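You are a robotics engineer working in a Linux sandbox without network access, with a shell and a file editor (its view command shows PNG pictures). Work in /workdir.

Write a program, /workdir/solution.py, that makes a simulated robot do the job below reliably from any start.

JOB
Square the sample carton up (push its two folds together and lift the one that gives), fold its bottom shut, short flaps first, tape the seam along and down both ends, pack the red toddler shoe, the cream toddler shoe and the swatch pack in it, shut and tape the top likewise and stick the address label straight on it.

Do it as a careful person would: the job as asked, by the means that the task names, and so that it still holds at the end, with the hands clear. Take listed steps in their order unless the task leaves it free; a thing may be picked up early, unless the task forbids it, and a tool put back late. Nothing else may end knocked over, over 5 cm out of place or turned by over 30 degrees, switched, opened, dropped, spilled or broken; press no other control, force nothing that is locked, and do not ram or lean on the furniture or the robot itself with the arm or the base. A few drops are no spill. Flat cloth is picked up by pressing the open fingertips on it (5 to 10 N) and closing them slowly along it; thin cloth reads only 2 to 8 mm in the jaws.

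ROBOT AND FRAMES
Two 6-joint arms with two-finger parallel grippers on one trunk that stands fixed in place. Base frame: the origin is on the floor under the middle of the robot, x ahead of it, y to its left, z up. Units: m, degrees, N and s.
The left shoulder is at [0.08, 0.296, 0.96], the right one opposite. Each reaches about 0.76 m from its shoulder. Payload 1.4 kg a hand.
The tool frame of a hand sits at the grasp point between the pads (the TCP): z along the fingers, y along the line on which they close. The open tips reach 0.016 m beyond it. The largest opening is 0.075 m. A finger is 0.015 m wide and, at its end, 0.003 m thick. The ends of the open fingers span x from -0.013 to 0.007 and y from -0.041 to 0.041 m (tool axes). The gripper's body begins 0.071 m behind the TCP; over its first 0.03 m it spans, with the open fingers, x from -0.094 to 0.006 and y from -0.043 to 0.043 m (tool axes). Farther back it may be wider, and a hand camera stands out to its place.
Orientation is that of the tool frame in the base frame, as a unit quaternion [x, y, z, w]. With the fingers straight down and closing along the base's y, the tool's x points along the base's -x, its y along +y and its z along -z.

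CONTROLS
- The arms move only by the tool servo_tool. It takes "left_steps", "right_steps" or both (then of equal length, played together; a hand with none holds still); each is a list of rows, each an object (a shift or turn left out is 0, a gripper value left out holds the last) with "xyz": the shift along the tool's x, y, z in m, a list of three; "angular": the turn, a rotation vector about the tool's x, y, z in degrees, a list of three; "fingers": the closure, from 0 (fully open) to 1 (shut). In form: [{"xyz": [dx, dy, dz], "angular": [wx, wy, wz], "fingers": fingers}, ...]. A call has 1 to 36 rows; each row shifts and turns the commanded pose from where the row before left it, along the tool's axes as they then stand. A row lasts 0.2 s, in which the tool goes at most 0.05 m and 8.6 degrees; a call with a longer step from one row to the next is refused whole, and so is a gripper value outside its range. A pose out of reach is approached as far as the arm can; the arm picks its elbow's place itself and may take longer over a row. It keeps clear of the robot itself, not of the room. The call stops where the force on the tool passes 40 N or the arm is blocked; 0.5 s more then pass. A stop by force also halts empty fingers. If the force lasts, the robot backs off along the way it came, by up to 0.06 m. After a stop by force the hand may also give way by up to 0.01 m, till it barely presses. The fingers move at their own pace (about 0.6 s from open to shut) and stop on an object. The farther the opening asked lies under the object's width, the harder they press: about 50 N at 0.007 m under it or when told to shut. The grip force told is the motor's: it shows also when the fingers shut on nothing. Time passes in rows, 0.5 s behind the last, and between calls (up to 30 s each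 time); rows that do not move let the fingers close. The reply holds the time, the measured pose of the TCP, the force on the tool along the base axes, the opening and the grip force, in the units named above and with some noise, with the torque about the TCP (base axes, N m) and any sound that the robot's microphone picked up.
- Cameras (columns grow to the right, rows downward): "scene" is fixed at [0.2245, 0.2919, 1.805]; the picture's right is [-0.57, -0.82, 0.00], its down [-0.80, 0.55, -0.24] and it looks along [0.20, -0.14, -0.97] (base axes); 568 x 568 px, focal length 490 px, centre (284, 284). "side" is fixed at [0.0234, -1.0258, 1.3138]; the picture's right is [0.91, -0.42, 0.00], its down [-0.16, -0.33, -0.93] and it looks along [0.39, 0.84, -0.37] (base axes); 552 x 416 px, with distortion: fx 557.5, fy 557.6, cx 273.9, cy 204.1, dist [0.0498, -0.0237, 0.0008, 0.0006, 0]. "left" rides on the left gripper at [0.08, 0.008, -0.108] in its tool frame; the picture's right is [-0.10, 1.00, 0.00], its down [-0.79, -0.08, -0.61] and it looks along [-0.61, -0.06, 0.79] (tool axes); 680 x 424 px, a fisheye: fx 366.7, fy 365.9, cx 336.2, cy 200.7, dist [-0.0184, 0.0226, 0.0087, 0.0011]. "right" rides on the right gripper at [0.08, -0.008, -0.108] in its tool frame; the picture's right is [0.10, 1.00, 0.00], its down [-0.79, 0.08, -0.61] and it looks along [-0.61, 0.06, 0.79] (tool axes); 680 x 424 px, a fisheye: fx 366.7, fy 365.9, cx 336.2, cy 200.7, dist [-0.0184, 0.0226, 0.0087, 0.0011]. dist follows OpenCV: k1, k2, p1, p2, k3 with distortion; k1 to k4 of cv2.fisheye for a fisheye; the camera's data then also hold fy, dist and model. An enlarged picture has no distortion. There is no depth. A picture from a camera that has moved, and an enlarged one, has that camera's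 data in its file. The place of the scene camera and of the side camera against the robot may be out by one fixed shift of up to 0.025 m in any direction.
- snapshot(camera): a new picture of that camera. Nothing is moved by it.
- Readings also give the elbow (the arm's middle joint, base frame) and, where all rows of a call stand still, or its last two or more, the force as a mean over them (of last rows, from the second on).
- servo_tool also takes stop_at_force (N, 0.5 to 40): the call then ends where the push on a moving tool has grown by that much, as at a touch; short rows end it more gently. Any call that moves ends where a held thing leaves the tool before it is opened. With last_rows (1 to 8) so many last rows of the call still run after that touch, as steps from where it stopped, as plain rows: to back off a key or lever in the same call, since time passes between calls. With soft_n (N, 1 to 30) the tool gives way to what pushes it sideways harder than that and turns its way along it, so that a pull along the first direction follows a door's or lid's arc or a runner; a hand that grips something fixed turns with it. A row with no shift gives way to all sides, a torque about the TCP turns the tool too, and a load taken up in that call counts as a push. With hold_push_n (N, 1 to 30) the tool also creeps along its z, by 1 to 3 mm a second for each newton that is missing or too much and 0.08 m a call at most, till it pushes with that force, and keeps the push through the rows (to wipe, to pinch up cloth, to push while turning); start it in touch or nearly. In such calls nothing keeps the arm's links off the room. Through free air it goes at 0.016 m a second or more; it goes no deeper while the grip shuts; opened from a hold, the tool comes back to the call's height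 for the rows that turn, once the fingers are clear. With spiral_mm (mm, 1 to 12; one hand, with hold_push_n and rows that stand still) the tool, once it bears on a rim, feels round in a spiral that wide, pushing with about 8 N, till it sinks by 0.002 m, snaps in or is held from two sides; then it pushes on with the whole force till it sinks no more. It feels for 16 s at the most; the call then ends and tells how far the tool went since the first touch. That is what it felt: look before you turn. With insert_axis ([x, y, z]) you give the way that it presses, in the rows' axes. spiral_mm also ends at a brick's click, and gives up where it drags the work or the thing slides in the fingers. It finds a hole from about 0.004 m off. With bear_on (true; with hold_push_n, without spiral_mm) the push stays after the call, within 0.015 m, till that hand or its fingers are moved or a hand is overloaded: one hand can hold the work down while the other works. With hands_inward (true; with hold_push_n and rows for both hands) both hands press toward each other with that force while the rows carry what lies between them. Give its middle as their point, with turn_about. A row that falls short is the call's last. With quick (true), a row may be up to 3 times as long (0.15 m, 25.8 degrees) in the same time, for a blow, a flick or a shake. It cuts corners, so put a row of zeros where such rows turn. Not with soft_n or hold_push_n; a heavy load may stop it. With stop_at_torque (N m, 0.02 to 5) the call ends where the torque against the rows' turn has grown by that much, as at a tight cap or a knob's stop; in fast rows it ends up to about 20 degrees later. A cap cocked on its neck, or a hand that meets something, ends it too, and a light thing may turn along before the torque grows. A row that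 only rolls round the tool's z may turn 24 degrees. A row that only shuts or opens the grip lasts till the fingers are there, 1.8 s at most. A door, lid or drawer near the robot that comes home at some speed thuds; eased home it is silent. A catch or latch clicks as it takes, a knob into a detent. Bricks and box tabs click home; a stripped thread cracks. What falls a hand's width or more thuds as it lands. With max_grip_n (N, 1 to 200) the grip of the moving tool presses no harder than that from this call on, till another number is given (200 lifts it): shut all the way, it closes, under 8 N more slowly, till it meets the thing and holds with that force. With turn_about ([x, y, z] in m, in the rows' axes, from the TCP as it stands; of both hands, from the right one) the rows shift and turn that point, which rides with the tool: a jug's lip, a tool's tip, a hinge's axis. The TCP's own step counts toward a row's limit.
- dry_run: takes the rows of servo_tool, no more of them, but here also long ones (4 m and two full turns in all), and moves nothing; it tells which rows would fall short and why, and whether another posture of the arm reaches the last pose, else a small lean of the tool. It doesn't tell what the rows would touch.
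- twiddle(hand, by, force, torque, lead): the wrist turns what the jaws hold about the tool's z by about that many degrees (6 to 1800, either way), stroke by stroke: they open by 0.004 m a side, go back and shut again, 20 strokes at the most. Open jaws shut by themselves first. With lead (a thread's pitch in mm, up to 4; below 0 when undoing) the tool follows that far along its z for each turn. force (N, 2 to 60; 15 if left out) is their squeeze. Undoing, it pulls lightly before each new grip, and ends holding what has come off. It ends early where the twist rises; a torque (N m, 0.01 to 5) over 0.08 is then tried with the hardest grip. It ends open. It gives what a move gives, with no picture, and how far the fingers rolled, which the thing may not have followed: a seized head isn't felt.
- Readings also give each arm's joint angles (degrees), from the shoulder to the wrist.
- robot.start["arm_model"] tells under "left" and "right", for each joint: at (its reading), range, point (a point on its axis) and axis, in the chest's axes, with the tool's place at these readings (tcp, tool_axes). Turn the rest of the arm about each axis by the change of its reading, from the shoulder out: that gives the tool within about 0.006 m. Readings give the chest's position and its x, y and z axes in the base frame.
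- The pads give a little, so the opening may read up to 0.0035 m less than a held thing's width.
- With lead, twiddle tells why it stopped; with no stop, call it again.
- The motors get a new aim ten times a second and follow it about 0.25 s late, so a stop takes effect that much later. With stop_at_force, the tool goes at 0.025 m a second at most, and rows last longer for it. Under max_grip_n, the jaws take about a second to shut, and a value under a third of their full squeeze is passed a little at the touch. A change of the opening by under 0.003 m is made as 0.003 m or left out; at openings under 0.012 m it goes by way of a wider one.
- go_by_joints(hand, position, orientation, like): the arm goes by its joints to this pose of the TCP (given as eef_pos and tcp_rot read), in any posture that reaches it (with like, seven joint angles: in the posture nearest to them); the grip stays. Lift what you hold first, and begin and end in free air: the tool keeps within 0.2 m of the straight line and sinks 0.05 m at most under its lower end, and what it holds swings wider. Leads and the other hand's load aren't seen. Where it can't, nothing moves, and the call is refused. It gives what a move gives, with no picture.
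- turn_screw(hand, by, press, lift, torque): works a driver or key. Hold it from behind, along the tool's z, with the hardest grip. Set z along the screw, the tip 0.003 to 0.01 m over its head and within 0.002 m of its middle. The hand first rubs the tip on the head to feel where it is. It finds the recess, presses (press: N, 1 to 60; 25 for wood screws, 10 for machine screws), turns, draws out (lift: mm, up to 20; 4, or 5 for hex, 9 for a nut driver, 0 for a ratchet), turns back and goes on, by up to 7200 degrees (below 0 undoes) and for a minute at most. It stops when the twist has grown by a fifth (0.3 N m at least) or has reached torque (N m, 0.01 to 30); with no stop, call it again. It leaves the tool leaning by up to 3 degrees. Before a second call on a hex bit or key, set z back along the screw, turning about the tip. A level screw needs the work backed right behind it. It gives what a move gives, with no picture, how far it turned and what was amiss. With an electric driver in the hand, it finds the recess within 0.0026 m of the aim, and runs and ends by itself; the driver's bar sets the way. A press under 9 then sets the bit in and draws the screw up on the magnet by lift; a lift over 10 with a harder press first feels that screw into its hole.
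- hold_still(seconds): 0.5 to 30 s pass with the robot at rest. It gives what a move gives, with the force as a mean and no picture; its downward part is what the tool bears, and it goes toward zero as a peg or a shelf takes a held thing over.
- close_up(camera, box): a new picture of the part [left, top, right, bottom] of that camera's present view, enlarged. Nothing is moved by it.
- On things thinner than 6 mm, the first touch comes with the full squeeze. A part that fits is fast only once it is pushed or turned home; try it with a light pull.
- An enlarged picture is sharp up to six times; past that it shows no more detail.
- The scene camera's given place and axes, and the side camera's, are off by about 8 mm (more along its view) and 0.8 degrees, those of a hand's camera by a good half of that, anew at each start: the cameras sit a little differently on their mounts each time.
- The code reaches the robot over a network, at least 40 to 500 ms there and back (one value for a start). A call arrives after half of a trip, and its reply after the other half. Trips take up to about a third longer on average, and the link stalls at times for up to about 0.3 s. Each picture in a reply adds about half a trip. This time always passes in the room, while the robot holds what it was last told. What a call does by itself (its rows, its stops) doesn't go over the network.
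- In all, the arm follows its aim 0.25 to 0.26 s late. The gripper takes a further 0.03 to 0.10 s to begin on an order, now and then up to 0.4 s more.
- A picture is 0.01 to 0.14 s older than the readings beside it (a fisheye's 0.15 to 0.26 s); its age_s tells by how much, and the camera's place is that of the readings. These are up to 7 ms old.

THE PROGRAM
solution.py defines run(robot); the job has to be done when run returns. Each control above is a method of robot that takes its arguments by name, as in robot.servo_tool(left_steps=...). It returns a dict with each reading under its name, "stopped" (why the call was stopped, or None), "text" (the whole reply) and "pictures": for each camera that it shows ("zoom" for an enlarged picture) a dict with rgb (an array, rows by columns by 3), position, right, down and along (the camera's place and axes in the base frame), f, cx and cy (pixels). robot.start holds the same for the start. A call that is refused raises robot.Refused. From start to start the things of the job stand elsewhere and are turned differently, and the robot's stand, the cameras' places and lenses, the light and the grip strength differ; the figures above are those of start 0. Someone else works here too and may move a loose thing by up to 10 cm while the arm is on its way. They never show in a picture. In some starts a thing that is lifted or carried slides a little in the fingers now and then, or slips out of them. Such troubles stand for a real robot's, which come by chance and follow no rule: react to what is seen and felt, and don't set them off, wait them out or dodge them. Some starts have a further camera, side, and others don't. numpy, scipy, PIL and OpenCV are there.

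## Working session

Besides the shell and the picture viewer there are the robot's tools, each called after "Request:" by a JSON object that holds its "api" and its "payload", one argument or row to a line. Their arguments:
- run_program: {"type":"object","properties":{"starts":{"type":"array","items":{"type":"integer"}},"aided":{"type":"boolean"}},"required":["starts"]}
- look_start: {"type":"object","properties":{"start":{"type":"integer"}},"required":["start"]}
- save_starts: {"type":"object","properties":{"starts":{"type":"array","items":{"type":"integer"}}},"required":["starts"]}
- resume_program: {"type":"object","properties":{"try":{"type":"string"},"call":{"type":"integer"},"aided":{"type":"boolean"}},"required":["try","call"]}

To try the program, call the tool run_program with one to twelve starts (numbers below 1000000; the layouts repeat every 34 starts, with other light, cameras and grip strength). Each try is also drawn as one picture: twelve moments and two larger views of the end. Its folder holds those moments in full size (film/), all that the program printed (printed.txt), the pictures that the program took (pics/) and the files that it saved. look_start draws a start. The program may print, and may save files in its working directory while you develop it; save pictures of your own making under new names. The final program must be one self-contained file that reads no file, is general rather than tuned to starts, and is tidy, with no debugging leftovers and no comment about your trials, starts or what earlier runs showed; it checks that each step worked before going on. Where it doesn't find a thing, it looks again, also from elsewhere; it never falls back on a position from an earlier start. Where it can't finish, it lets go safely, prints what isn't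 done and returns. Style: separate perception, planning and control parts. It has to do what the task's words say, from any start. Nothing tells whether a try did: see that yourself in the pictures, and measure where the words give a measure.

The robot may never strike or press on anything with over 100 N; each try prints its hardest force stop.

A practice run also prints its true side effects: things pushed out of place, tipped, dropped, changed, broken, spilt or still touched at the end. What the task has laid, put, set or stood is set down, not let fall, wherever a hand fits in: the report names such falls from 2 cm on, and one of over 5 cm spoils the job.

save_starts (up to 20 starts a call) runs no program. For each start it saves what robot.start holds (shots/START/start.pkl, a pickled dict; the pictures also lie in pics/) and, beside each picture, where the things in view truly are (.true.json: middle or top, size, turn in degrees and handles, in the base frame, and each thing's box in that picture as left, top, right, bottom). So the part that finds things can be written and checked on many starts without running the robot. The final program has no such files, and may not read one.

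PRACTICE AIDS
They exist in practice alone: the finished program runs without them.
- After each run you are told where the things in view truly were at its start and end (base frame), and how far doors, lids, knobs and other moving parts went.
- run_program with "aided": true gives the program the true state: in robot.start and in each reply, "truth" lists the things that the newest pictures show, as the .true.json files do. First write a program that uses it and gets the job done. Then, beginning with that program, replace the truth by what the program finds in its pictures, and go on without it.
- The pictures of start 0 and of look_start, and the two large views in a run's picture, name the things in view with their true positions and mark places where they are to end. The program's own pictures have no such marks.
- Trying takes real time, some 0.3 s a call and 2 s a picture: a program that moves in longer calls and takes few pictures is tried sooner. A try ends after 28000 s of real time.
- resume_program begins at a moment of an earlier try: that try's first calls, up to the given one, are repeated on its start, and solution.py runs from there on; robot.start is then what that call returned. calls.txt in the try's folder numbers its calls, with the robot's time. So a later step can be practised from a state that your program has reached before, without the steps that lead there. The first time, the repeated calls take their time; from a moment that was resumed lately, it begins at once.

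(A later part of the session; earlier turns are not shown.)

```bash
cd /workdir; cat dev/lib.py; cat dev/rec.py; cat b.sh last.sh v.sh
```

```text
import numpy as np, json, math, re
from scipy.spatial.transform import Rotation as Rot
np.set_printoptions(precision=4, suppress=True, linewidth=160)
TABLE=0.74
UP=np.array([0,0,1.])
def unit(v):
    v=np.array(v,float); return v/np.linalg.norm(v)
def rot(axis,deg): return Rot.from_rotvec(unit(axis)*np.radians(deg)).as_matrix()
def rz(deg): return rot(UP,deg)
DOWN=np.diag([-1.,1,-1])
def frame(z,y=None,x=None):
    z=unit(z)
    if y is not None:
        y=np.array(y,float); y=unit(y-z*(y@z)); x=np.cross(y,z)
    else:
        x=np.array(x,float); x=unit(x-z*(x@z)); y=np.cross(z,x)
    return np.column_stack([x,y,z])
def proj(p, P):
    d=np.array(P)-np.array(p['position'])
    x,y,z=d@np.array(p['right']),d@np.array(p['down']),d@np.array(p['along'])
    return p['cx']+p['f']*x/z, p['cy']+p.get('fy',p['f'])*y/z
# ---- kinematics
SIDE={'left':1,'right':-1}
LIM=np.array([[-148,173],[-88,118],[2,175],[-88,88],[2,178],[-118,118.]])
L1,L2,A2,L3=0.264,0.25224,13.76,0.0739
TIP=np.array([0.0441,0,0.1664])
def fk_points(h,q):
    s=SIDE[h]; B=np.array([0.06,0.3*s,0.96]); H=rz(-s*q[0])
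    e=lambda a: H@np.array([math.sin(math.radians(a)),0,math.cos(math.radians(a))])
    j2=B+H@np.array([0.02,0,0]); j3=j2+L1*e(q[1]); j4=j3+L2*e(q[1]+q[2]-A2)
    pitch=q[1]+q[2]+q[3]; w=j4+L3*e(pitch)
    R=H@rot([0,1,0],pitch)@rot([1,0,0],-s*(q[4]-90))@rz(-s*q[5])
    return j2,j3,j4,w,w+R@TIP,R
def fk(h,q):
    return fk_points(h,q)[4:]
def ik(h,p,R):
    s=SIDE[h]; w=np.array(p)-R@TIP-np.array([0.06,0.3*s,0.96])
    head=math.degrees(math.atan2(w[1],w[0])); M=rz(-head)@R
    z=M[:,2]; side=math.degrees(math.asin(np.clip(-z[1],-1,1)))
    pitch=math.degrees(math.atan2(z[0],z[2]))
    if pitch<-45: pitch+=360
    N=(rot([0,1,0],pitch)@rot([1,0,0],side)).T@M
    roll=math.degrees(math.atan2(N[1,0],N[0,0]))
    r=math.hypot(w[0],w[1])-0.02-L3*math.sin(math.radians(pitch)); v=w[2]-L3*math.cos(math.radians(pitch))
    d=math.hypot(r,v); c=(d*d-L1*L1-L2*L2)/(2*L1*L2)
    if abs(c)>1: return None
    b=math.acos(c); q2=math.degrees(math.atan2(r,v)-math.atan2(L2*math.sin(b),L1+L2*math.cos(b)))
    q3=math.degrees(b)+A2
    return np.array([-s*head,q2,q3,pitch-q2-q3,90-s*side,-s*roll])
def margin(h,p,R):
    q=ik(h,p,R)
    if q is None: return -99
    m=np.minimum(q-LIM[:,0],LIM[:,1]-q); m[2]=min(m[2],q[2]-A2-10)
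    return m.min()
# ---- motion
HANDS=('left','right')
DEAD=np.array([0.33,0.9,0.85,0.85,0.8,0.85])
KP=np.radians([80,80,80,10,10,10.])
def jac(h,q):
    p,R=fk(h,q); J=np.zeros((6,6))
    for j in range(6):
        p2,R2=fk(h,q+np.eye(6)[j]*0.01); J[:3,j]=(p2-p)/np.radians(.01); J[3:,j]=Rot.from_matrix(R2@R.T).as_rotvec()/np.radians(.01)
    return J
def slerp(R0,R1,t): return R0@Rot.from_rotvec(Rot.from_matrix(R0.T@R1).as_rotvec()*t).as_matrix()
def angle(R0,R1): return np.degrees(Rot.from_matrix(R0.T@R1).magnitude())
class Bot:
    def __init__(s,robot):
        s.robot=robot; s.r=robot.start; s.cams=dict(robot.start.get('pictures',{})); s.T={}; s.n=0
        if 'time' not in s.r: s.wait(0.5)
        s.note(s.r)
        s.cmd={h:s.pose(h) for h in HANDS}; s.des=dict(s.cmd); s.sg={h:np.zeros(6) for h in HANDS}
        s.P={h:np.ones(6)*9 for h in HANDS}; s.push={h:np.zeros(3) for h in HANDS}; s.at={h:np.zeros(3) for h in HANDS}; s.load={h:None for h in HANDS}
    def note(s,r):
        if 'time' in r: s.r=r
        s.fresh=set()
        for t in r.get('truth',[]):
            n=t['name']
            if n=='toddler shoe': n='red shoe' if t['size'][2]<0.0445 else 'cream shoe'
            n=n.replace('sample carton ',''); s.T[n]=t; s.fresh.add(n)
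    def pose(s,h): return np.array(s.r[h+'_eef_pos']),Rot.from_quat(s.r[h+'_tcp_rot']).as_matrix()
    def q(s,h): return np.delete(np.array(s.r[h+'_joint angles']),2)
    def F(s,h): return np.array(s.r[h+'_contact_force'])
    def tau(s,h): return jac(h,s.q(h)).T@np.r_[s.F(h),s.r[h+'_wrist_torque']]
    def lean(s,h,q,R,push):
        W=np.r_[push,np.cross(R@s.at[h],push)]
        if s.load[h] is not None:
            f=UP*s.load[h][0]; W+=np.r_[f,np.cross(R@s.load[h][1],f)]
        return jac(h,q).T@W/KP if W.any() else np.zeros(6)
    def move(s,left=None,right=None,v=0.03,w=6,free=True,joint=False,**kw):
        """each hand: list of waypoints (p,R[,fingers[,push]]) or a single one"""
        ways={h:([x] if isinstance(x,tuple) else list(x)) for h,x in (('left',left),('right',right)) if x is not None}
        n=max(len(x) for x in ways.values())
        for h in ways: ways[h]+= [ways[h][-1]]*(n-len(ways[h]))
        path={h:[(*s.des[h],None,s.push[h])] for h in ways}
        for i in range(n):
            k=1; seg={}
            for h in ways:
                wp=tuple(ways[h][i])+(None,None); c=path[h][-1]
                seg[h]=(c[0] if wp[0] is None else np.array(wp[0],float),c[1] if wp[1] is None else wp[1],wp[2],c[3] if wp[3] is None else np.array(wp[3],float))
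                k=max(k,math.ceil(np.linalg.norm(seg[h][0]-c[0])/v-1e-6),math.ceil(angle(c[1],seg[h][1])/w-1e-6))
                if joint: k=max(k,math.ceil(np.abs(ik(h,*seg[h][:2])-ik(h,*c[:2])).max()/w))
            for h in ways:
                p,R,g,f=seg[h]; p0,R0,_,f0=path[h][-1]
                for j in range(1,k+1):
                    t=j/k
                    if joint: pp,RR=fk(h,ik(h,p0,R0)*(1-t)+t*ik(h,p,R))
                    else:
                        RR=slerp(R0,R,t); pp=(p0+R0@s.at[h])*(1-t)+(p+R@s.at[h])*t-RR@s.at[h]
                    path[h].append((pp,RR,g,f0+(f-f0)*t))
        C={h:[] for h in ways}
        for h in ways:
            Q=[]
            for p,R,g,f in path[h]:
                q=ik(h,p,R)
                if q is None: raise RuntimeError(f'unreachable {h} {p}')
                Q.append(q)
            Q=np.array(Q); bad=np.maximum(LIM[:,0]+1-Q[1:],Q[1:]-LIM[:,1]+1).max(0)
            if bad.max()>0: print('   ! limit',h,np.round(bad.clip(0),1))
            qp=s.q(h); sg=s.sg[h].copy()
            for i in range(len(Q)):
                p,R,g,f=path[h][i]; d=Q[max(i,1)]-(qp if free else Q[max(i,1)-1])
                mv=np.abs(d)>(0.12 if free else 0.03); sg=np.where(mv,np.sign(d),sg)
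                if i>0: qp=np.where(mv,Q[i],qp)
                qc=np.clip((qp if free else Q[i])+DEAD*sg+s.lean(h,Q[i],R,f),LIM[:,0]+.3,LIM[:,1]-.3)
                C[h].append((fk(h,qc),qc,path[h][i],sg,qp if free else Q[i]))
        rows={h:[] for h in ways}; info={h:[] for h in ways}; cur={h:s.cmd[h] for h in ways}
        for i in range(len(C[next(iter(ways))])):
            k=max(max(1,math.ceil(np.linalg.norm(C[h][i][0][0]-cur[h][0])/0.049),math.ceil(angle(C[h][i][0][1],cur[h][1])/8.5)) for h in ways)
            for h in ways:
                (p1,R1),(p0,R0)=C[h][i][0],cur[h]
                for j in range(1,k+1):
                    p,R=p0+(p1-p0)*j/k,slerp(R0,R1,j/k); pc,Rc=cur[h]
                    row={'xyz':[float(x) for x in Rc.T@(p-pc)],'angular':[float(x) for x in np.degrees(Rot.from_matrix(Rc.T@R).as_rotvec())]}
                    if C[h][i][2][2] is not None: row['fingers']=float(C[h][i][2][2])
                    rows[h].append(row); cur[h]=(p,R); info[h].append(((p,R),)+C[h][i][1:])
        if not kw.get('stop_at_force'):
            for h in ways: rows[h]+=[{'xyz':[0,0,0]}]; info[h]+=info[h][-1:]
        N=len(next(iter(rows.values())))
        for a in range(0,N,36):
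            r=s.robot.servo_tool(**{h+'_steps':rows[h][a:a+36] for h in ways},**kw); s.note(r); s.n+=1
            extra=[l for l in r['text'].split('\n') if not l.startswith(('left_','right_','time','chest','stops so')) and 'joints allow' not in l]
            if extra or r['stopped']: print('   !',s.n,[e[:(60 if 'as much as was asked' in e else 300)] for e in extra] or r['stopped'])
            for h in ways:
                last=info[h][min(a+35,N-1)]
                if r['stopped']:
                    pts=[s.cmd[h]]+[x[0] for x in info[h][a:a+36]]; pm=s.pose(h)[0]; best=None
                    m=re.search(r'row (\d+)',r['stopped']); top=int(m.group(1)) if m else len(pts)-1
                    for i in range(max(0,top-4),min(top,len(pts)-1)):
                        d=pts[i+1][0]-pts[i][0]; t=np.clip((pm-pts[i][0])@d/(d@d+1e-12),0,1); e=np.linalg.norm(pts[i][0]+t*d-pm)
                        if best is None or e<=best[0]: best=(e,i,t)
                    _,i,t=best; s.cmd[h]=(pts[i][0]+t*(pts[i+1][0]-pts[i][0]),slerp(pts[i][1],pts[i+1][1],t))
                    s.des[h]=(pm,info[h][a+i][2][1]); s.sg[h]=info[h][a+i][3]; s.P[h]+=4
                    continue
                s.cmd[h]=last[0]; s.des[h]=last[2][:2]; s.push[h]=last[2][3]; s.sg[h]=last[3]; s.P[h]+=0.25
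                if any(l.startswith(h+' hand out of reach') for l in extra) or 'hold_push_n' in kw or 'soft_n' in kw:
                    s.cmd[h]=s.des[h]=s.pose(h); s.P[h]+=9; r['stopped']=r['stopped'] or 'short'
                elif free and a+36>=N:
                    if free==2: s.P[h]+=3
                    K=s.P[h]/(s.P[h]+1); s.P[h]*=1-K; s.cmd[h]=fk(h,last[1]+K*np.clip(s.q(h)-last[4],-2.5,2.5))
            if r['stopped']: return r
        return r
    def by(s,h,d,g=None,push=None,**kw):
        return s.move(**{h:(s.des[h][0]+np.array(d),None,g,push)},**kw)
    def grip(s,h,g,**kw):
        r=s.robot.servo_tool(**{h+'_steps':[{'fingers':g}]},**kw); s.note(r); s.n+=1; return r
    def settle(s,*hands,n=2,tol=0.002):
        for i in range(n):
            hs=[h for h in hands if np.linalg.norm(s.pose(h)[0]-s.des[h][0])>tol]
            if hs: s.move(**{h:(None,None) for h in hs},free=2)
    def wait(s,t):
        s.note(s.robot.hold_still(seconds=t)); s.n+=1
    def show(s,tag='',hands=HANDS):
        o=f'{tag} n={s.n}'
        for h in hands:
            p,R=s.pose(h); pc,Rc=s.des[h]
            o+=f' |{h[0]} {np.round(p,3)} e={np.round((p-pc)*1000).astype(int)} a={angle(R,Rc):.1f} F={np.round(s.F(h)).astype(int)} w={s.r[h+"_grip_width"]*1000:.0f}'
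        print(o,s.ang())
    def ang(s):
        ks=['right wall']+[a+' '+b+' flap' for b in('bottom','top') for a in ('left','right','front','back')]
        wall=[f'{abs(o-s.T[k]["now"]):.0f}' for k,o in (('right wall',0),('left wall',0),('back wall',180)) if k in s.fresh]+['?']
        v=[f'{s.T[k]["now"]+0:.0f}' if k in s.fresh else '?' for k in ks[1:]]
        return f'W{wall[0]} B['+' '.join(v[:4])+'] T['+' '.join(v[4:])+']'
    def snap(s,cam):
        r=s.robot.snapshot(camera=cam); s.note(r); s.n+=1; s.cams[cam]=r['pictures'][cam]; return s.cams[cam]
    def zoom(s,cam,P,rad):
        if cam not in s.cams: s.snap(cam)
        c=s.cams[cam]; u,v=proj(c,P); d=(np.array(P)-np.array(c['position']))@np.array(c['along']); r=c['f']*rad/d
        H,W=c['rgb'].shape[:2]; rx=min(r*W/H,W/2); r=min(r,H/2)
        u=np.clip(u,rx,W-rx); v=np.clip(v,r,H-r)
        r=s.robot.close_up(camera=cam,box=[int(u-rx),int(v-r),int(u+rx),int(v+r)]); s.note(r); s.n+=1
        return r['pictures']['zoom']
    def look(s,P,rad=0.25):
        s.zoom('scene',P,rad); s.zoom('side',P,rad*0.8)
def flat_frame(b):
    t=b.T['inside']; a=t['yaw']; ex=rz(a)@[1,0,0]; ey=np.cross(UP,ex)
    o=np.array(t['top'])+0.0445*ey; o[2]=TABLE
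    return o,ex,ey
def carton(b):
    """true frame of the front wall: origin, X (left->right), Y (bottom->top), Z (front->back), wall angle"""
    th=[abs(o-b.T[k]['now']) for k,o in (('right wall',0),('left wall',0),('back wall',180)) if k in b.fresh]
    def fit(t):
        c,s=math.cos(math.radians(t)),math.sin(math.radians(t)); u=np.array([c,0,s]); n=np.array([-s,0,c]); A=[];B=[]
        L=np.array([-.12,0,.0018]); Rr=np.array([.12,0,.0018]); Y=np.array([0,1.,0])
        mid={'front':np.zeros(3),'left':L+.085*u+.0018*n,'right':Rr+.085*u-.0018*n,'back':.17*u+[0,0,.0036]}
        for k,m in mid.items():
            if k+' wall' in b.fresh: A.append(m);B.append(b.T[k+' wall']['centre'])
            for e,sg in (('bottom',-1),('top',1)):
                if f'{k} {e} flap' in b.fresh: A.append(m+Y*sg*(.0505 if k in('front','back') else .0468));B.append(b.T[f'{k} {e} flap']['pivot'])
        if 'inside' in b.fresh: A.append(np.array([0,-.0445,.0865]));B.append(b.T['inside']['top'])
        A=np.array(A);B=np.array(B); R,e=Rot.align_vectors(B-B.mean(0),A-A.mean(0)); R=R.as_matrix()
        return e,B.mean(0)-R@A.mean(0),R,t
    e,o,R,t=min((fit(t) for t in (th[:1] or range(2,178,2))),key=lambda x:x[0])
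    return o,R[:,0],R[:,1],R[:,2],t
ROLLER=np.array([0.141,-0.050,0])
def gun_grasp(tau,u=-0.07,flip=False):
    t=math.radians(tau); Rg=np.column_stack([[-math.cos(t),0,-math.sin(t)],[0,1,0],[math.sin(t),0,-math.cos(t)]])
    if flip: Rg=Rg@rz(180)
    return np.array([u,-0.0175,-0.002])-ROLLER,Rg
def gun_rot(d,th,n=UP):
    th=math.radians(th); u=-n*math.cos(th)+d*math.sin(th); v=-d*math.cos(th)-n*math.sin(th)
    return np.column_stack([u,v,np.cross(u,v)])
import sys as _sys; _out=_sys.stdout
import pickle as _pk, cv2 as _cv
class _Rec:
    def __init__(s,robot,res):
        s._r=robot; s.Refused=robot.Refused; s._f=open('log.pkl','wb'); s._old=[]; s.calls=0
        if res:
            with open('/workdir/'+res[0]+'/log.pkl','rb') as f: s._old=[_pk.load(f) for i in range(int(res[1])+1)]
            _sys.stdout=open('/dev/null','w'); first=s._old.pop(0); s.start=s._code(first[2],False)
        else: s.start=robot.start; first=('start',{},s._code(robot.start,True))
        _pk.dump(first,s._f)
    @staticmethod
    def _code(r,enc):
        f=(lambda a:_cv.imencode('.png',np.asarray(a,np.uint8))[1]) if enc else (lambda a:_cv.imdecode(a,1))
        return {**r,'pictures':{k:{**p,'rgb':f(p['rgb'])} for k,p in r.get('pictures',{}).items()}}
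    def __getattr__(s,name):
        def call(**kw):
            if s._old:
                e=s._old.pop(0); assert e[0]==name,(s.calls,e[0],name)
                if not s._old: _sys.stdout=_out; print('==== live from call',s.calls+1)
                r=s._code(e[2],False)
            else:
                r=getattr(s._r,name)(**kw); e=(name,kw,s._code(r,True))
            s.calls+=1; s.truth=r.get('truth'); _pk.dump(e,s._f); s._f.flush(); return r
        return call
_run=run
def run(robot): _run(_Rec(robot,_RES))
#!/bin/bash
cd /workdir; (cat dev/lib.py "$@"; echo "_RES='$RES'.split()"; cat dev/rec.py) > solution.py && python3 -m py_compile solution.py
#!/bin/bash
ls -d /workdir/runs/* | sort -t/ -k4 -n | tail -${1:-1}
#!/bin/bash
# v.sh cols scale [first [count]] : montage of the last run's pictures -> pics/a.png
cd /workdir; d=$(./last.sh); python3 mont.py pics/a.png $1 $2 $(ls $d/pics/*.png | grep -v /000_ | tail -n +${3:-1} | head -${4:-40})
```

```bash
cd /workdir; cat dev/pl.py dev/e7a.py dev/e8a.py dev/e9a.py
```

```text
def vik(s,P,R):
    w=P-R@TIP-np.array([0.06,0.3*s,0.96]); head=np.arctan2(w[...,1],w[...,0]); c,sn=np.cos(head),np.sin(head)
    def un(v): return np.stack([c*v[...,0]+sn*v[...,1],-sn*v[...,0]+c*v[...,1],v[...,2]+0*c],-1)
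    z=un(R[...,:,2]); x=un(R[...,:,0])
    side=np.arcsin(np.clip(-z[...,1],-1,1)); pitch=np.arctan2(z[...,0],z[...,2]); pitch=np.where(pitch<-np.pi/4,pitch+2*np.pi,pitch)
    x0=np.stack([np.cos(pitch),0*pitch,-np.sin(pitch)],-1); y0=np.cross(z,x0); roll=np.arctan2((x*y0).sum(-1),(x*x0).sum(-1))
    r=np.hypot(w[...,0],w[...,1])-.02-L3*np.sin(pitch); v=w[...,2]-L3*np.cos(pitch); cc=(r*r+v*v-L1*L1-L2*L2)/(2*L1*L2)
    b=np.arccos(np.clip(cc,-1,1)); q2=np.degrees(np.arctan2(r,v)-np.arctan2(L2*np.sin(b),L1+L2*np.cos(b))); q3=np.degrees(b)+A2
    q=np.stack([-s*np.degrees(head),q2,q3,np.degrees(pitch)-q2-q3,90-s*np.degrees(side),-s*np.degrees(roll)],-1)
    m=np.minimum(q-LIM[:,0],LIM[:,1]-q); m[...,2]=np.minimum(m[...,2],(L1+L2-.003-np.hypot(r,v))*800)
    j4=np.stack([.06+(r+.02)*c,.3*s+(r+.02)*sn,.96+v],-1)
    return q,m.min(-1),j4
def spheres(o):
    f=[(0,.004,-.02,.007),(-.002,.008,-.05,.01),(-.035,.005,-.02,.007),(-.06,.008,-.048,.01)]
    S=[(x,sg*(o/2+y),z,r) for x,y,z,r in f for sg in (1,-1)]+[(x,y,-.087,.017) for x in (-.08,-.044,-.008) for y in (-.03,.03)]
    return np.array(S+[(-.044,0,-.13,.033),(-.044,0,-.17,.04),(.04,0,-.122,.012),(.092,0,-.124,.024)])
def gap(P,box):
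    c,R,h=box; d=np.abs((P-c)@R)-h
    return np.linalg.norm(d.clip(0),axis=-1)+d.max(-1).clip(None,0)
def rate(h,P,R,boxes,o=0):
    q,m,j4=vik(SIDE[h],P,R); S=spheres(o); pts=P[...,None,:]+np.einsum('...ij,kj->...ki',R,S[:,:3])
    pts=np.concatenate([pts,j4[...,None,:]],-2); r=np.r_[S[:,3],.045]
    cl=pts[...,2]-TABLE
    for bx in boxes: cl=np.minimum(cl,gap(pts,bx))
    return m,(cl-r).min(-1)
SLAB=(np.array([-.03,0,.8]),np.eye(3),np.array([.15,.42,.1]))
def pinch_rot(out,beta,alpha,flip):
    d=rz(beta)@-out; z=d*math.cos(math.radians(alpha))-UP*math.sin(math.radians(alpha))
    return frame(z,y=UP*flip)
import os
START=int(os.getcwd().split('start')[-1]) if 'start' in os.getcwd() else 0
END=np.array([0,0,0.016])
def tip(p,R,g=1,f=None,at=END): return (np.array(p)-R@at,R,g,f)
def cs(a): return math.cos(math.radians(a)),math.sin(math.radians(a))
def square(b,over=158,L0=24):
    o,ex,ey=flat_frame(b)
    R0=rot(ex,10)@frame(-UP,y=-ex); lean=lambda a: rot(ey,a)@R0
    b.at['left']=b.at['right']=END
    at=lambda h: b.pose(h)[0]+b.pose(h)[1]@b.at[h]
    rt=lambda p,l,f=None: tip(p,lean(l),1,f,b.at['right']); lt=lambda p,l,f=None: tip(p,lean(-l),1,f)
    pl=o-ex*(0.12+0.012); pr=o+ex*(0.29+0.016)
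    b.move(left=lt(pl+UP*0.14,0),right=rt(pr+UP*0.14,0))
    b.move(left=lt(pl+UP*0.015,0),right=rt(pr+UP*0.015,0),v=0.02)
    b.move(left=lt(pl,0,-UP*2),right=rt(pr,0,-UP*2),v=0.005,free=False)
    pl=o-ex*0.115; pr=o+ex*0.298
    b.move(left=lt(pl,L0,ex*6-UP*2),right=rt(pr,0,-ex*6-UP*2),v=0.005,free=False); b.show()
    pl=pl+ex*((at('left')-pl)@ex); d=ex*((at('right')-pr)@ex); pr=pr+d; o=o+d
    b.move(left=[lt(pl,L0,ex*10-UP*2)]*2,right=[rt(pr,0,-ex*10),rt(pr+UP*.02,0,-ex*10+UP*2)],v=.005,free=False)
    for f in (16,20,24,28):
        if b.T['left wall']['now']>5: break
        b.move(left=(None,None,1,ex*f-UP*2),right=(None,None,1,-ex*f+UP*1),free=False); b.show(f)
    def way(a,f,lr,ll,dz=-.004):
        c,s=cs(a); sh=ex*0.12*np.clip((a-55)/35,0,1)*(dz>0)
        F=(ex+UP*.17*s/(.24+.17*c))*f
        return lt(pl+sh+(UP*.015+ex*.015*c/s if a>=55 and dz>0 else 0),ll,F),rt(o+sh+ex*(.126+.17*c)+UP*(dz+.17*s),lr,-F)
    def go(*st):
        w=[way(*x) for x in st]; b.move(left=[x[0] for x in w],right=[x[1] for x in w],v=0.012,free=False); b.show(st[-1][0])
    go((14,max(f,20),0,L0),(20,17,0,L0),(30,12,0,L0)); go((42,7,0,L0),(55,3,0,L0),(70,2,0,L0),(80,1.5,0,L0))
    go((60,0,0,L0),(40,0,0,L0),(25,0,0,L0),(15,0,0,L0))
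    b.at['right']=np.array([0,0.008,-.016]); c,s=cs(20); fold=o+ex*(.126+.17*c)+UP*(.006+.17*s)
    b.move(right=[(b.des['right'][0]+ex*.015,None),rt(fold+ex*.012,0)],left=lt(pl-ex*.006,L0),v=.01,free=False); b.show('low')
    z=.007; o=o-ex*.004
    go((22,3,0,L0,z),(35,2.5,0,L0,z),(48,2,0,L0,z),(55,1.5,-5,L0,z))
    go((65,1.5,-12,L0,z),(78,1.5,-22,28,z),(90,1.5,-32,35,z)); go((97,1.5,-35,38,z))
    b.look(o+ex*0.12+UP*.08,0.27)
    top=at('right'); c0,s0=cs(95)
    def arc(a,lr,pre):
        c,s=cs(a); return rt(top+.17*(ex*(c-c0)+UP*(s-s0)),lr,-(ex*c+UP*s)*pre+(UP*c-ex*s)*1.1)
    b.move(right=arc(95,-35,3),free=False); b.show('top')
    b.move(left=[lt(pl+ex*.09+UP*.04,38,UP*0),lt(pl-ex*.06+UP*.13,20)],v=.02,free=False); b.show('left out')
    b.move(right=[arc(110,-35,2),arc(125,-30,1.5)],v=.012,free=False); b.show(125)
    b.move(right=[arc(140,-20,1)],v=.012,free=False); b.show(140)
    b.move(right=[arc(150,-15,.5)],v=.012,free=False); b.show(150)
    b.look(o+ex*0.12+UP*.08,0.27)
    b.move(right=[arc(x,-15,0) for x in (140,125,110)],v=.015,free=False); b.by('right',UP*.07+ex*.03,push=UP*0); b.show('rel')
def tumble(b,c,X,to,f=11,p0=113,p1=200,top=0.915,ln=42):
    Y=np.cross(UP,X); b.at['left']=b.at['right']=END
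    def both(*st,**kw):
        b.move(**{h:[tip(c-X*s*(.125+gap),rot(X,180-ph)@rot(Y,-s*ln)@frame(-UP,y=-X),1,X*s*ff) for c,ph,gap,ff in st] for h,s in SIDE.items()},**kw)
    both((c+UP*.13,p0+25,.06,0)); both((c,p0,.02,0),v=.02); b.show('beside')
    both((c,p0,0,0),(c,p0,0,f/2),(c,p0,0,f),v=.007,free=False); b.show('squeeze'); b.look(c,.27)
    mid=lambda t,z:np.r_[(c+(to-c)*t)[:2],z]
    for st in ((c+UP*.02,p0,0,f),(mid(0,top-.02),p0,0,f),(mid(.5,top),p0+30,0,f),(mid(.75,top),p0+50,0,f),(mid(1,top),p1-15,0,f),(mid(1,to[2]+.02),p1,0,f)):
        both(st,v=.015,w=5,free=False); b.show(st[1]); cshow(b); b.zoom('side',to,.22)
    both((to-UP*.004,p1,0,f),v=.005,free=False); b.show('down')
    both((to,p1,0,0),(to,p1,.04,0),(to+UP*.03,p1-20,.08,0),v=.012,free=False); b.show('free')
def part2(robot):
    b=Bot(robot); square(b)
    b.by('left',[0,.03,.07]); b.show('up'); b.wait(1); b.show('rest')
    o,X,Y,Z,t=carton(b); c,s=cs(t); X=unit(X*[1,1,0])
    tumble(b,o+.085*(X*c+Z*s),X,np.array([.41,-.06,.876])); print(carton(b)); b.look([.41,-.06,.876],.27)
    return b
def cshow(b):
    o,X,Y,Z,t=carton(b); c,s=cs(t); print('      centre',(o+.085*(X*c+Z*s)).round(3),'X',X.round(2),'Y',Y.round(2))
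def box(b):
    o,X,Y,Z,t=carton(b); c,s=cs(t); X=unit(X*[1,1,0]); return o+.085*(X*c+Z*s)+Z*.0018,X,np.cross(UP,X)
def shorts(b,c,X,Y,zh,over=(90,120,140)):
    def wp(s,a,r=.055,off=.006):
        ca,sa=cs(a); I=X*s; u=UP*ca+I*sa; n=UP*sa-I*ca; cl,sl=cs(np.interp(a,[0,135],[42,15]))
        return tip(np.r_[c[:2],zh]-I*.12+u*r+n*off,frame(-UP*cl+I*sl+Y*.15,x=-I),at=np.array([.005,0,.016]))
    def both(aa,**kw): b.move(**{h:[wp(s,*a) for a in aa] for h,s in SIDE.items()},**kw)
    both([(0,.06,.06)],joint=True); both([(0,.055,.02)]); b.show('beside'); last=0
    for o in over:
        both([(a,) for a in np.linspace(last,o,7)],v=.012,free=False); b.show(o); last=o
    b.look(np.r_[c[:2],zh],.2)
    both([(110,),(90,),(90,.04,.04),(30,.09,.04),(0,.07,.06)],v=.015,free=False); b.show('rel'); b.wait(2); b.show('wait',[])
def part3(robot):
    b=part2(robot); c,X,Y=box(b); shorts(b,c,X,Y,.9226)
    return b
def tipat(b,h): return b.pose(h)[0]+b.pose(h)[1]@b.at[h]
def shorts2(b,c,X,Y,zh):
    at=np.array([.005,0,.016]); b.at['left']=b.at['right']=at
    def wp(s,a,f=0,r=.055,off=.004):
        ca,sa=cs(a); I=X*s; u=UP*ca+I*sa; n=UP*sa-I*ca; cl,sl=cs(np.interp(a,[0,135,160],[42,15,8]))
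        return tip(np.r_[c[:2],zh]-I*.12+u*r+n*off,frame(-UP*cl+I*sl+Y*.15,x=-I),1,-n*f,at=at)
    def both(aa,**kw): b.move(**{h:[wp(s,*a) for a in aa] for h,s in SIDE.items()},**kw)
    both([(50,0,.055,.02)]); both([(60,0),(90,2.5),(120,4),(140,4.5),(160,4.5)],v=.012,free=False); b.show(140)
    b.wait(15); b.show('held')
    both([(135,3),(110,1),(90,0),(90,0,.04,.04),(30,0,.09,.04),(0,0,.07,.06)],v=.015,free=False); b.show('rel'); b.wait(2); b.show('wait',[])
def longs(b,c,X,Y,zh):
    b.at['left']=b.at['right']=END
    def wp(s,a,f=0,r=.065,off=.006):
        ca,sa=cs(a); I=Y*s; u=UP*ca+I*sa; n=UP*sa-I*ca; cl,sl=cs(42)
        R=rot(X,np.interp(a,[0,90],[30,25] if s>0 else [15,5]))@frame(-UP*cl+X*s*sl,x=-X*s)
        return tip(np.r_[c[:2],zh]-I*.085+u*r+n*off-X*s*.01,R,1,-n*f)
    def both(aa,**kw): b.move(**{h:[wp(s,*a) for a in aa] for h,s in SIDE.items()},**kw)
    b.move(**{h:(b.des[h][0]+UP*.04,None) for h in HANDS})
    both([(0,0,.105,.025)]); both([(0,0,.062,.025)],v=.015); b.show('beside'); b.look(np.r_[c[:2],zh],.2)
    for aa in ([(0,0),(3,3),(8,5.5),(15,8)],[(30,8.5)],[(45,8)],[(60,7)],[(75,6)],[(90,6)]):
        both(aa,v=.01,free=False); b.show(aa[-1])
    b.look(np.r_[c[:2],zh],.2)
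    both([(75,2),(50,0),(30,0),(20,0)],v=.012,free=False); b.show('rel')
    both([(45,0),(60,2),(75,4),(90,6)],v=.012,free=False); b.wait(25); b.show('held')
    both([(75,2),(50,0),(30,0),(20,0)],v=.012,free=False); b.show('rel'); b.look(np.r_[c[:2],zh],.2)
def part4(robot):
    b=part3(robot); c,X,Y=box(b); shorts2(b,c,X,Y,.9226); c,X,Y=box(b); longs(b,c,X,Y,.926); cshow(b)
    return b
```

```bash
cd /workdir; cat dev/e10a.py dev/e11a.py dev/x.py; cat an/fake.py; cat an/lay.py
```

```text
def gshow(b,tag,h='left'):
    p,R=b.pose(h); G=R@b.Rg.T; o=p-G@b.pg; s=''
    if 'red tape gun' in b.fresh:
        t=b.T['red tape gun']; c=o-G@ROLLER; hd=c+G@[-0.0935,-0.0175,0]
        s=f"dc={np.round((np.array(t['centre'])-c)*1000)} dh={np.round((np.array(t['handles'][0])-hd)*1000)}"
    c,X,Y=b.box; b.show(tag); print('      roller sYz',np.round(np.array([(c-o)@X,(o-c)@Y,o[2]-.93])*1000),s,[n for n in b.fresh if 'tape' in n and 'gun' not in n])
def part5(robot):
    b=part4(robot); c,X,Y=b.box=box(b); top=np.r_[c[:2],.930]
    Rh=rot(X,10)@frame(-UP*cs(35)[0]-X*cs(35)[1],x=X); Rh=frame(-UP*cs(35)[0]-X*cs(35)[1],x=X)
    t=b.T['red tape gun']; G=rz(t['yaw']); o=np.array(t['centre'])+G@ROLLER
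    b.pg,b.Rg=pg,Rg=gun_grasp(20,-0.058); p=o+G@pg; R=G@Rg
    b.move(left=tip(top-X*.17-Y*.06+UP*.07,b.des['left'][1]),right=tip(top+X*.08+UP*.065,Rh,0))
    b.move(left=(p+UP*.2-X*.02,R,.5),right=tip(top+X*.08+UP*.04,Rh,0)); b.show('over')
    b.move(right=[tip(top+X*.08+UP*.03,Rh,0,UP*0),tip(top+X*.08+UP*.015,Rh,.15,-UP*7),tip(top+X*.08,Rh,.25,-UP*14)],v=.005,free=False); b.show('hold')
    b.snap('left'); t=b.T['red tape gun']; G=rz(t['yaw']); o=np.array(t['centre'])+G@ROLLER; p=o+G@pg; R=G@Rg
    b.at['left']=np.zeros(3); b.move(left=(p+UP*.04,R,.5),v=.02); b.move(left=(p,R,0.5),v=.01); b.grip('left',1); b.wait(.5); gshow(b,'grip')
    for k in (1,2,3,4):
        b.load['left']=(1.35*k,Rg.T@(np.array([0.02,0,0])-ROLLER-pg)); b.move(left=(p+UP*.004*k-X*.003*k,R),free=False); gshow(b,k)
    b.move(right=(None,rot(X,-6)@Rh),free=False); b.show('level')
    b.move(left=[(p+UP*.08-X*.02,R),(p+UP*.2+[-.05,.05,0],R)],v=.015); b.at['left']=-Rg.T@pg
    def gp(s,z,th,*a):
        G=gun_rot(-X,th); return (top-X*s+UP*z+G@pg,G@Rg,1)+a
    b.gp=gp; b.top=top
    b.move(left=gp(.03,.09,-70),joint=True); gshow(b,'over')
    b.move(left=gp(0,.035,-68),v=.015); gshow(b,'near'); b.look(top+UP*.05,.2)
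    return b
def part6(robot):
    b=part5(robot); c,X,Y=b.box; gp=b.gp; top=b.top
    def go(tag,*a,look=True):
        b.move(left=[gp(*x) for x in a],v=.006,w=3,free=False); gshow(b,tag)
        if look: b.look(top-X*.08,.14)
    go('press',(0,.012,-68,UP*0),(0,.012,-68,-UP*8),look=False)
    go('roll',(.06,.012,-68,-UP*8))
    go('roll',(.11,.012,-68,-UP*8),look=False)
    go('span',(.16,.02,-68,-UP*0))
    return b
def gun_back(b,p,R):
    pg,Rg=b.pg,b.Rg; b.at['left']=np.zeros(3)
    b.move(left=(p+UP*.2+[-.05,.05,0],R),joint=True); b.move(left=[(p+UP*.1,R),(p+UP*.015,R)],v=.015); gshow(b,'back')
    for k in (3,2,1,0):
        b.load['left']=(1.35*k,Rg.T@(np.array([0.02,0,0])-ROLLER-pg)); b.move(left=(p+UP*.002*k,R),free=False)
    b.load['left']=None; gshow(b,'down'); b.grip('left',.5); b.move(left=[(p+UP*.1,R),(p+UP*.2+[-.05,.05,0],R)]); gshow(b,'off')
def spin(b,c,X,to,z,f=8):
    b.at['left']=b.at['right']=END
    def wp(s,t,gap,ff,dz=0):
        a=180*t; Y=rz(-a)@np.cross(UP,X); I=Y*s; cc=np.r_[(c+(to-c)*min(1,t*5))[:2],z+dz]; cl,sl=cs(30)
        Xr=rz(-a)@X*s; out=unit([.3,-s,0])
        zz=unit(-UP+out*.45+I*.3)
        return tip(cc-I*(.089+gap),frame(zz,x=-Xr if 0 else Xr*(1 if s>0 else 1)*SG[s]),1,I*ff)
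    def both(*aa,**kw): b.move(**{h:[wp(s,*a) for a in aa] for h,s in SIDE.items()},**kw)
    for h,s in SIDE.items(): print(h,[ik(h,*wp(s,t,0,0)[:2]).round() for t in (0,.5,1)])
    both((0,.03,0,.08),joint=True); both((0,.02,0)); b.show('beside'); both((0,0,0),(0,0,f/2),(0,0,f),v=.007,free=False); b.show('squeeze')
    for t0 in (0,.25,.5,.75):
        both(*[(t,0,f) for t in t0+np.arange(1,10)/36],w=6,free=False); b.show(t0); cshow(b); b.zoom('side',to,.2)
    both((1,0,0),(1,.03,0),(1,.03,0,.08),v=.012,free=False); b.show('free'); cshow(b)
SG={1:1,-1:-1}
def part7(robot):
    b=part5(robot); c,X,Y=b.box; top=b.top; pg,Rg=b.pg,b.Rg
    def gp(s,z,th,f,y=0,yaw=0):
        G=gun_rot(rz(yaw)@-X,th); return (top-X*s+Y*y+UP*z+G@pg,G@Rg,1,f)
    def go(tag,*a,look=False,v=.006,free=False,right=None):
        b.move(left=[gp(*x) for x in a],right=right,v=v,w=3,free=free); gshow(b,tag)
        if look==2: b.look(top,.1)
    O=UP*0
    go('press',(0,.012,-68,UP*0),(0,.012,-68,-UP*8))
    go('roll',(.06,.012,-68,-UP*8),look=2)
    go('roll',(.11,.012,-68,-UP*8))
    go('round',(.11,.008,-68,-UP*4),(.11,.014,-68,O),(.145,.014,-68,O),(.145,-.018,-68,O),right=(None,None,None,-UP*17))
    go('press',(.134,-.018,-68,O),(.134,-.018,-68,X*4),(.134,-.018,-68,X*8),right=[(None,None,None,-UP*17-X*f) for f in (0,2.5,5)])
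    for z in (-.035,-.05,-.065,-.08): go(z,(.134,z,-65,X*8))
    go('off',(.134,-.08,-65,X*4),(.134,-.08,-65,O),(.15,-.075,-68,O),right=[(None,None,None,-UP*17-X*f) for f in (2.5,0)])
    for s in (.2,.22,.24,.26): go('away',(s,-.06,-70-(s-.17)*100,O),v=.015)
    go('up',(.25,.05,-78,O),v=.02)
    G=rz(10); o=np.array([.502,.16,.769])+G@ROLLER; gun_back(b,o+G@pg,G@Rg)
    b.move(right=(None,None,None,-UP*7),free=False); b.move(right=(b.des['right'][0]+UP*.04,None,None,O),v=.005,free=False)
    return b
def part8(robot):
    b=part7(robot); c,X,Y=box(b); b.at['right']=np.zeros(3)
    b.move(left=(np.array([.42,.16,.90]),frame([0,-.1,-1],x=[0,1,0])),right=[(b.des['right'][0]+X*.12,None),([.37,-.43,.88],rot([0,1,0],-20)@DOWN)],joint=True)
    b.snap('left'); b.snap('right'); b.look([.44,-.43,.8],.09)
    return b
def run(robot):
    b=part8(robot); c,X,Y=b.box; L=b.T['address label']; out=rz(L['yaw'])@[0,-1,0]; g=np.array(L['centre'])+out*.043
    at=b.at['right']=np.array([-.003,0,.012]); R=pinch_rot(out,30,15,1)
    def go(tag,*w,look=0,**kw):
        b.move(right=[tip(*x,at=at) for x in w],**kw); b.show(tag,['right'])
        if look: b.zoom('side',tipat(b,'right'),look)
        L=b.T['address label']; print('      ','address label' in b.fresh,L['centre'],L['yaw'],L['tilt'],L['foot_top_z'])
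    b.move(left=(np.array([.36,.25,.95]),DOWN),joint=True)
    go('pre',(g+out*.05+UP*.12,R,.6),joint=True); go('near',(g+out*.04,R,.6)); go('in',(g,R,.6),v=.008,look=.1)
    go('shut',(g,R,.8),(g,R,.9),(g,R,1),(g,R,1),look=.1,free=False)
    go('up',(g+UP*.015+out*.01,R),v=.005,look=.1,free=False)
    go('up',(g+UP*.04+out*.03,R),v=.005,look=.1,free=False)
    go('up',(g+UP*.17+out*.03,R),v=.015,look=.12)
    R2=rz(60)@R; p=np.array([.37,-.14,.932])
    go('over',(p+UP*.05,R2),look=.12)
    go('down',(p+UP*.003,R2),(p+UP*.003,R2,1,-UP*3),v=.005,free=False,look=.1)
    go('open',(p+UP*.008,R2,.85,UP*0),(p+UP*.008,R2,.85),free=False,look=.1)
    go('out',(p+UP*.008-unit(R2[:,2]*[1,1,0])*.05,R2,.85),v=.005,free=False,look=.1)
    go('off',(p+UP*.05-unit(R2[:,2]*[1,1,0])*.1,R2,.85)); b.zoom('scene',c,.15)
"""dry check of solution.py: replays the log, then answers with ideal readings"""
import sys,os,numpy as np,pickle,importlib.util
os.makedirs('/tmp/fake',exist_ok=True); os.chdir('/tmp/fake')
sp=importlib.util.spec_from_file_location('sol','/workdir/solution.py'); m=importlib.util.module_from_spec(sp); sp.loader.exec_module(m)
from scipy.spatial.transform import Rotation as Rot
log=[]
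with open('/workdir/'+m._RES[0]+'/log.pkl','rb') as f:
    for i in range(int(m._RES[1])+1): log.append(pickle.load(f))
class Fake:
    class Refused(Exception): pass
    def __init__(s):
        s.r=dict([e[2] for e in log if 'time' in e[2]][-1]); s.r['text']='time'; s.r['stopped']=None; s.r['pictures']={}; s.start=s.r
        s.pics=m._Rec._code(log[0][2],False)['pictures']
    def servo_tool(s,**kw):
        for h in ('left','right'):
            p=np.array(s.r[h+'_eef_pos']); R=Rot.from_quat(s.r[h+'_tcp_rot'])
            for row in kw.get(h+'_steps',[]): p=p+R.apply(row.get('xyz',[0,0,0])); R=R*Rot.from_rotvec(np.radians(row.get('angular',[0,0,0])))
            q=m.ik(h,p,R.as_matrix()); s.r[h+'_eef_pos']=p; s.r[h+'_tcp_rot']=R.as_quat()
            if q is not None: s.r[h+'_joint angles']=np.insert(q,2,0)
        s.r['time']+=.7+.2*len(kw.get('left_steps') or kw['right_steps']); return dict(s.r)
    def hold_still(s,seconds): s.r['time']+=seconds; return dict(s.r)
    def snapshot(s,camera): return {'pictures':{camera:s.pics[camera]},'truth':s.r.get('truth',[])}
    def close_up(s,camera,box): return {'pictures':{'zoom':s.pics[camera]},'truth':s.r.get('truth',[])}
r=Fake(); t0=r.r['time']
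try: m.run(r)
finally: sys.stdout=m._out; print('sim time',r.r['time']-t0)
import sys,glob,json,pickle; sys.path.insert(0,'dev')
from lib import *
import cv2
def truth(s):
    T={}
    for f in glob.glob(f'shots/{s}/pics/*.true.json'):
        d=json.load(open(f))
        for t in (d if isinstance(d,list) else d.get('things',d)):
            n=t['name']
            if n=='toddler shoe': n='red shoe' if t['size'][2]<0.0445 else 'cream shoe'
            T[n.replace('sample carton ','')]=t
    return T
def rect(p,z,x0,x1,y0,y1,res):
    X,Y=np.meshgrid(np.arange(x1,x0,-res),np.arange(y1,y0,-res),indexing='ij')
    u,v=proj(p,np.stack([X,Y,0*X+z],-1)); return cv2.remap(np.array(p['rgb'],np.uint8),u.astype('f4'),v.astype('f4'),cv2.INTER_LINEAR)
if __name__=='__main__':
  ims=[]
  for s in range(34):
    p=pickle.load(open(f'shots/{s}/start.pkl','rb'))['pictures']['scene']
    im=rect(p,0.74,0.1,0.95,-0.62,0.66,0.0045)[...,::-1].copy(); cv2.putText(im,str(s),(2,14),0,.5,(0,255,255),2)
    for x in (.3,.5,.7):
        for y in (-.3,0,.3): cv2.circle(im,(int((.66-y)/.0045),int((.95-x)/.0045)),1,(0,255,0),-1)
    ims.append(im)
  ims+=[ims[0]*0]*2
  cv2.imwrite('pics/a.png',np.vstack([np.hstack(ims[i:i+6]) for i in range(0,36,6)]))
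```

View /workdir/start0/pics/000_scene.png

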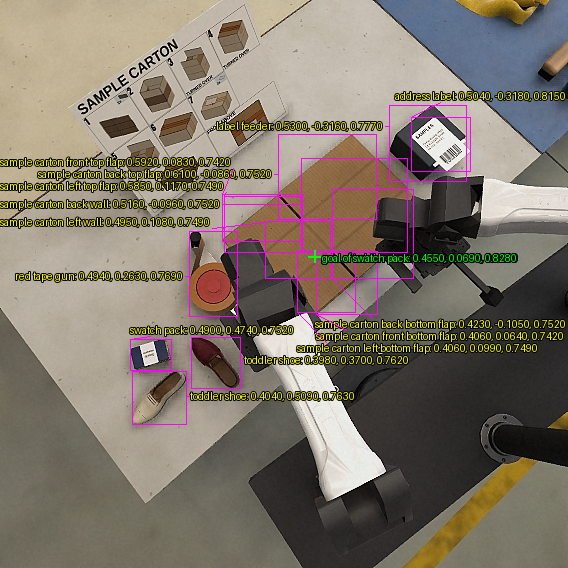

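```bash
cd /workdir; python3 an/lay.py; python3 -c "
import json
d=json.load(open('shots/5/pics/000_scene.true.json'))
for t in (d if isinstance(d,list) else d.get('things',d)): print(json.dumps(t)[:420])
"
```

```text
{"name": "sample carton", "centre": [0.483, -0.041, 0.742], "size": [0.24, 0.101, 0.004], "yaw": -91.0, "tilt": 0, "foot_top_z": [0.74, 0.743]}
{"name": "toddler shoe", "centre": [0.395, 0.424, 0.762], "size": [0.141, 0.05, 0.044], "yaw": 2.0, "tilt": 0, "foot_top_z": [0.74, 0.784], "box": [99, 319, 113, 357]}
{"name": "sample carton inside", "top": [0.439, -0.04, 0.828], "size": [0.228, 0.158], "yaw": -91.0}
{"name": "toddler shoe", "centre": [0.384, 0.321, 0.763], "size": [0.141, 0.05, 0.045], "yaw": 11.0, "tilt": 0, "foot_top_z": [0.74, 0.785]}
{"name": "swatch pack", "centre": [0.578, 0.352, 0.752], "size": [0.075, 0.046, 0.025], "yaw": 60.0, "tilt": 0, "foot_top_z": [0.74, 0.765], "box": [115, 259, 151, 286]}
{"name": "address label", "centre": [0.439, -0.43, 0.815], "size": [0.076, 0.114, 0.0], "yaw": -91.0, "tilt": 0, "foot_top_z": [0.814, 0.816], "box": [427, 260, 464, 309]}
{"name": "label feeder", "centre": [0.465, -0.43, 0.777], "size": [0.12, 0.118, 0.075], "yaw": -91.0, "tilt": 0, "foot_top_z": [0.74, 0.815], "box": [408, 249, 470, 300]}
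{"name": "red tape gun", "centre": [0.502, 0.148, 0.769], "size": [0.307, 0.125, 0.058], "yaw": 9.0, "tilt": 0, "foot_top_z": [0.74, 0.798], "handles": [[0.412, 0.117, 0.769]], "box": [182, 226, 238, 347]}
{"name": "sample carton left bottom flap", "centre": [0.394, -0.003, 0.749], "handles": [[0.359, -0.03, 0.75]], "moves": "turns", "axis": [-0.02, -1.0, 0.03], "pivot": [0.437, -0.004, 0.749], "now": 0.0, "shut_open": [90.0, 0.0], "box": [243, 305, 310, 345]}
{"name": "sample carton right bottom flap", "centre": [0.388, -0.243, 0.745], "handles": [[0.354, -0.215, 0.744]], "moves": "turns", "axis": [0.02, 1.0, -0.03], "pivot": [0.431, -0.245, 0.745], "now": -0.0, "shut_open": [90.0, 0.0]}
{"name": "sample carton back bottom flap", "centre": [0.385, -0.208, 0.752], "handles": [[0.35, -0.246, 0.752]], "moves": "turns", "axis": [-0.02, -1.0, 0.0], "pivot": [0.428, -0.209, 0.752], "now": 0.0, "shut_open": [90.0, 0.0], "box": [309, 298, 403, 340]}
{"name": "sample carton front bottom flap", "centre": [0.389, -0.038, 0.742], "handles": [[0.356, 0.001, 0.742]], "moves": "turns", "axis": [0.02, 1.0, 0.0], "pivot": [0.433, -0.039, 0.742], "now": 0.0, "shut_open": [90.0, 0.0], "box": [246, 307, 328, 347]}
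{"name": "sample carton left wall", "centre": [0.484, -0.006, 0.749], "moves": "turns", "axis": [-1.0, 0.02, 0.0], "pivot": [0.482, -0.091, 0.75], "now": 2.0, "shut_open": [90.0, 0.0], "box": [239, 270, 307, 313]}
{"name": "sample carton right wall", "centre": [0.478, -0.246, 0.745], "moves": "turns", "axis": [-1.0, 0.02, 0.0], "pivot": [0.48, -0.161, 0.743], "now": 2.0, "shut_open": [90.0, 0.0]}
{"name": "sample carton back wall", "centre": [0.479, -0.211, 0.752], "moves": "turns", "axis": [-1.0, 0.02, 0.0], "pivot": [0.476, -0.331, 0.75], "now": 178.0, "shut_open": [90.0, 0.0], "box": [303, 259, 400, 307]}
{"name": "sample carton left top flap", "centre": [0.574, -0.008, 0.749], "handles": [[0.609, -0.009, 0.749]], "moves": "turns", "axis": [0.02, 1.0, -0.03], "pivot": [0.531, -0.007, 0.749], "now": 0.0, "shut_open": [90.0, 0.0], "box": [237, 238, 302, 277]}
```

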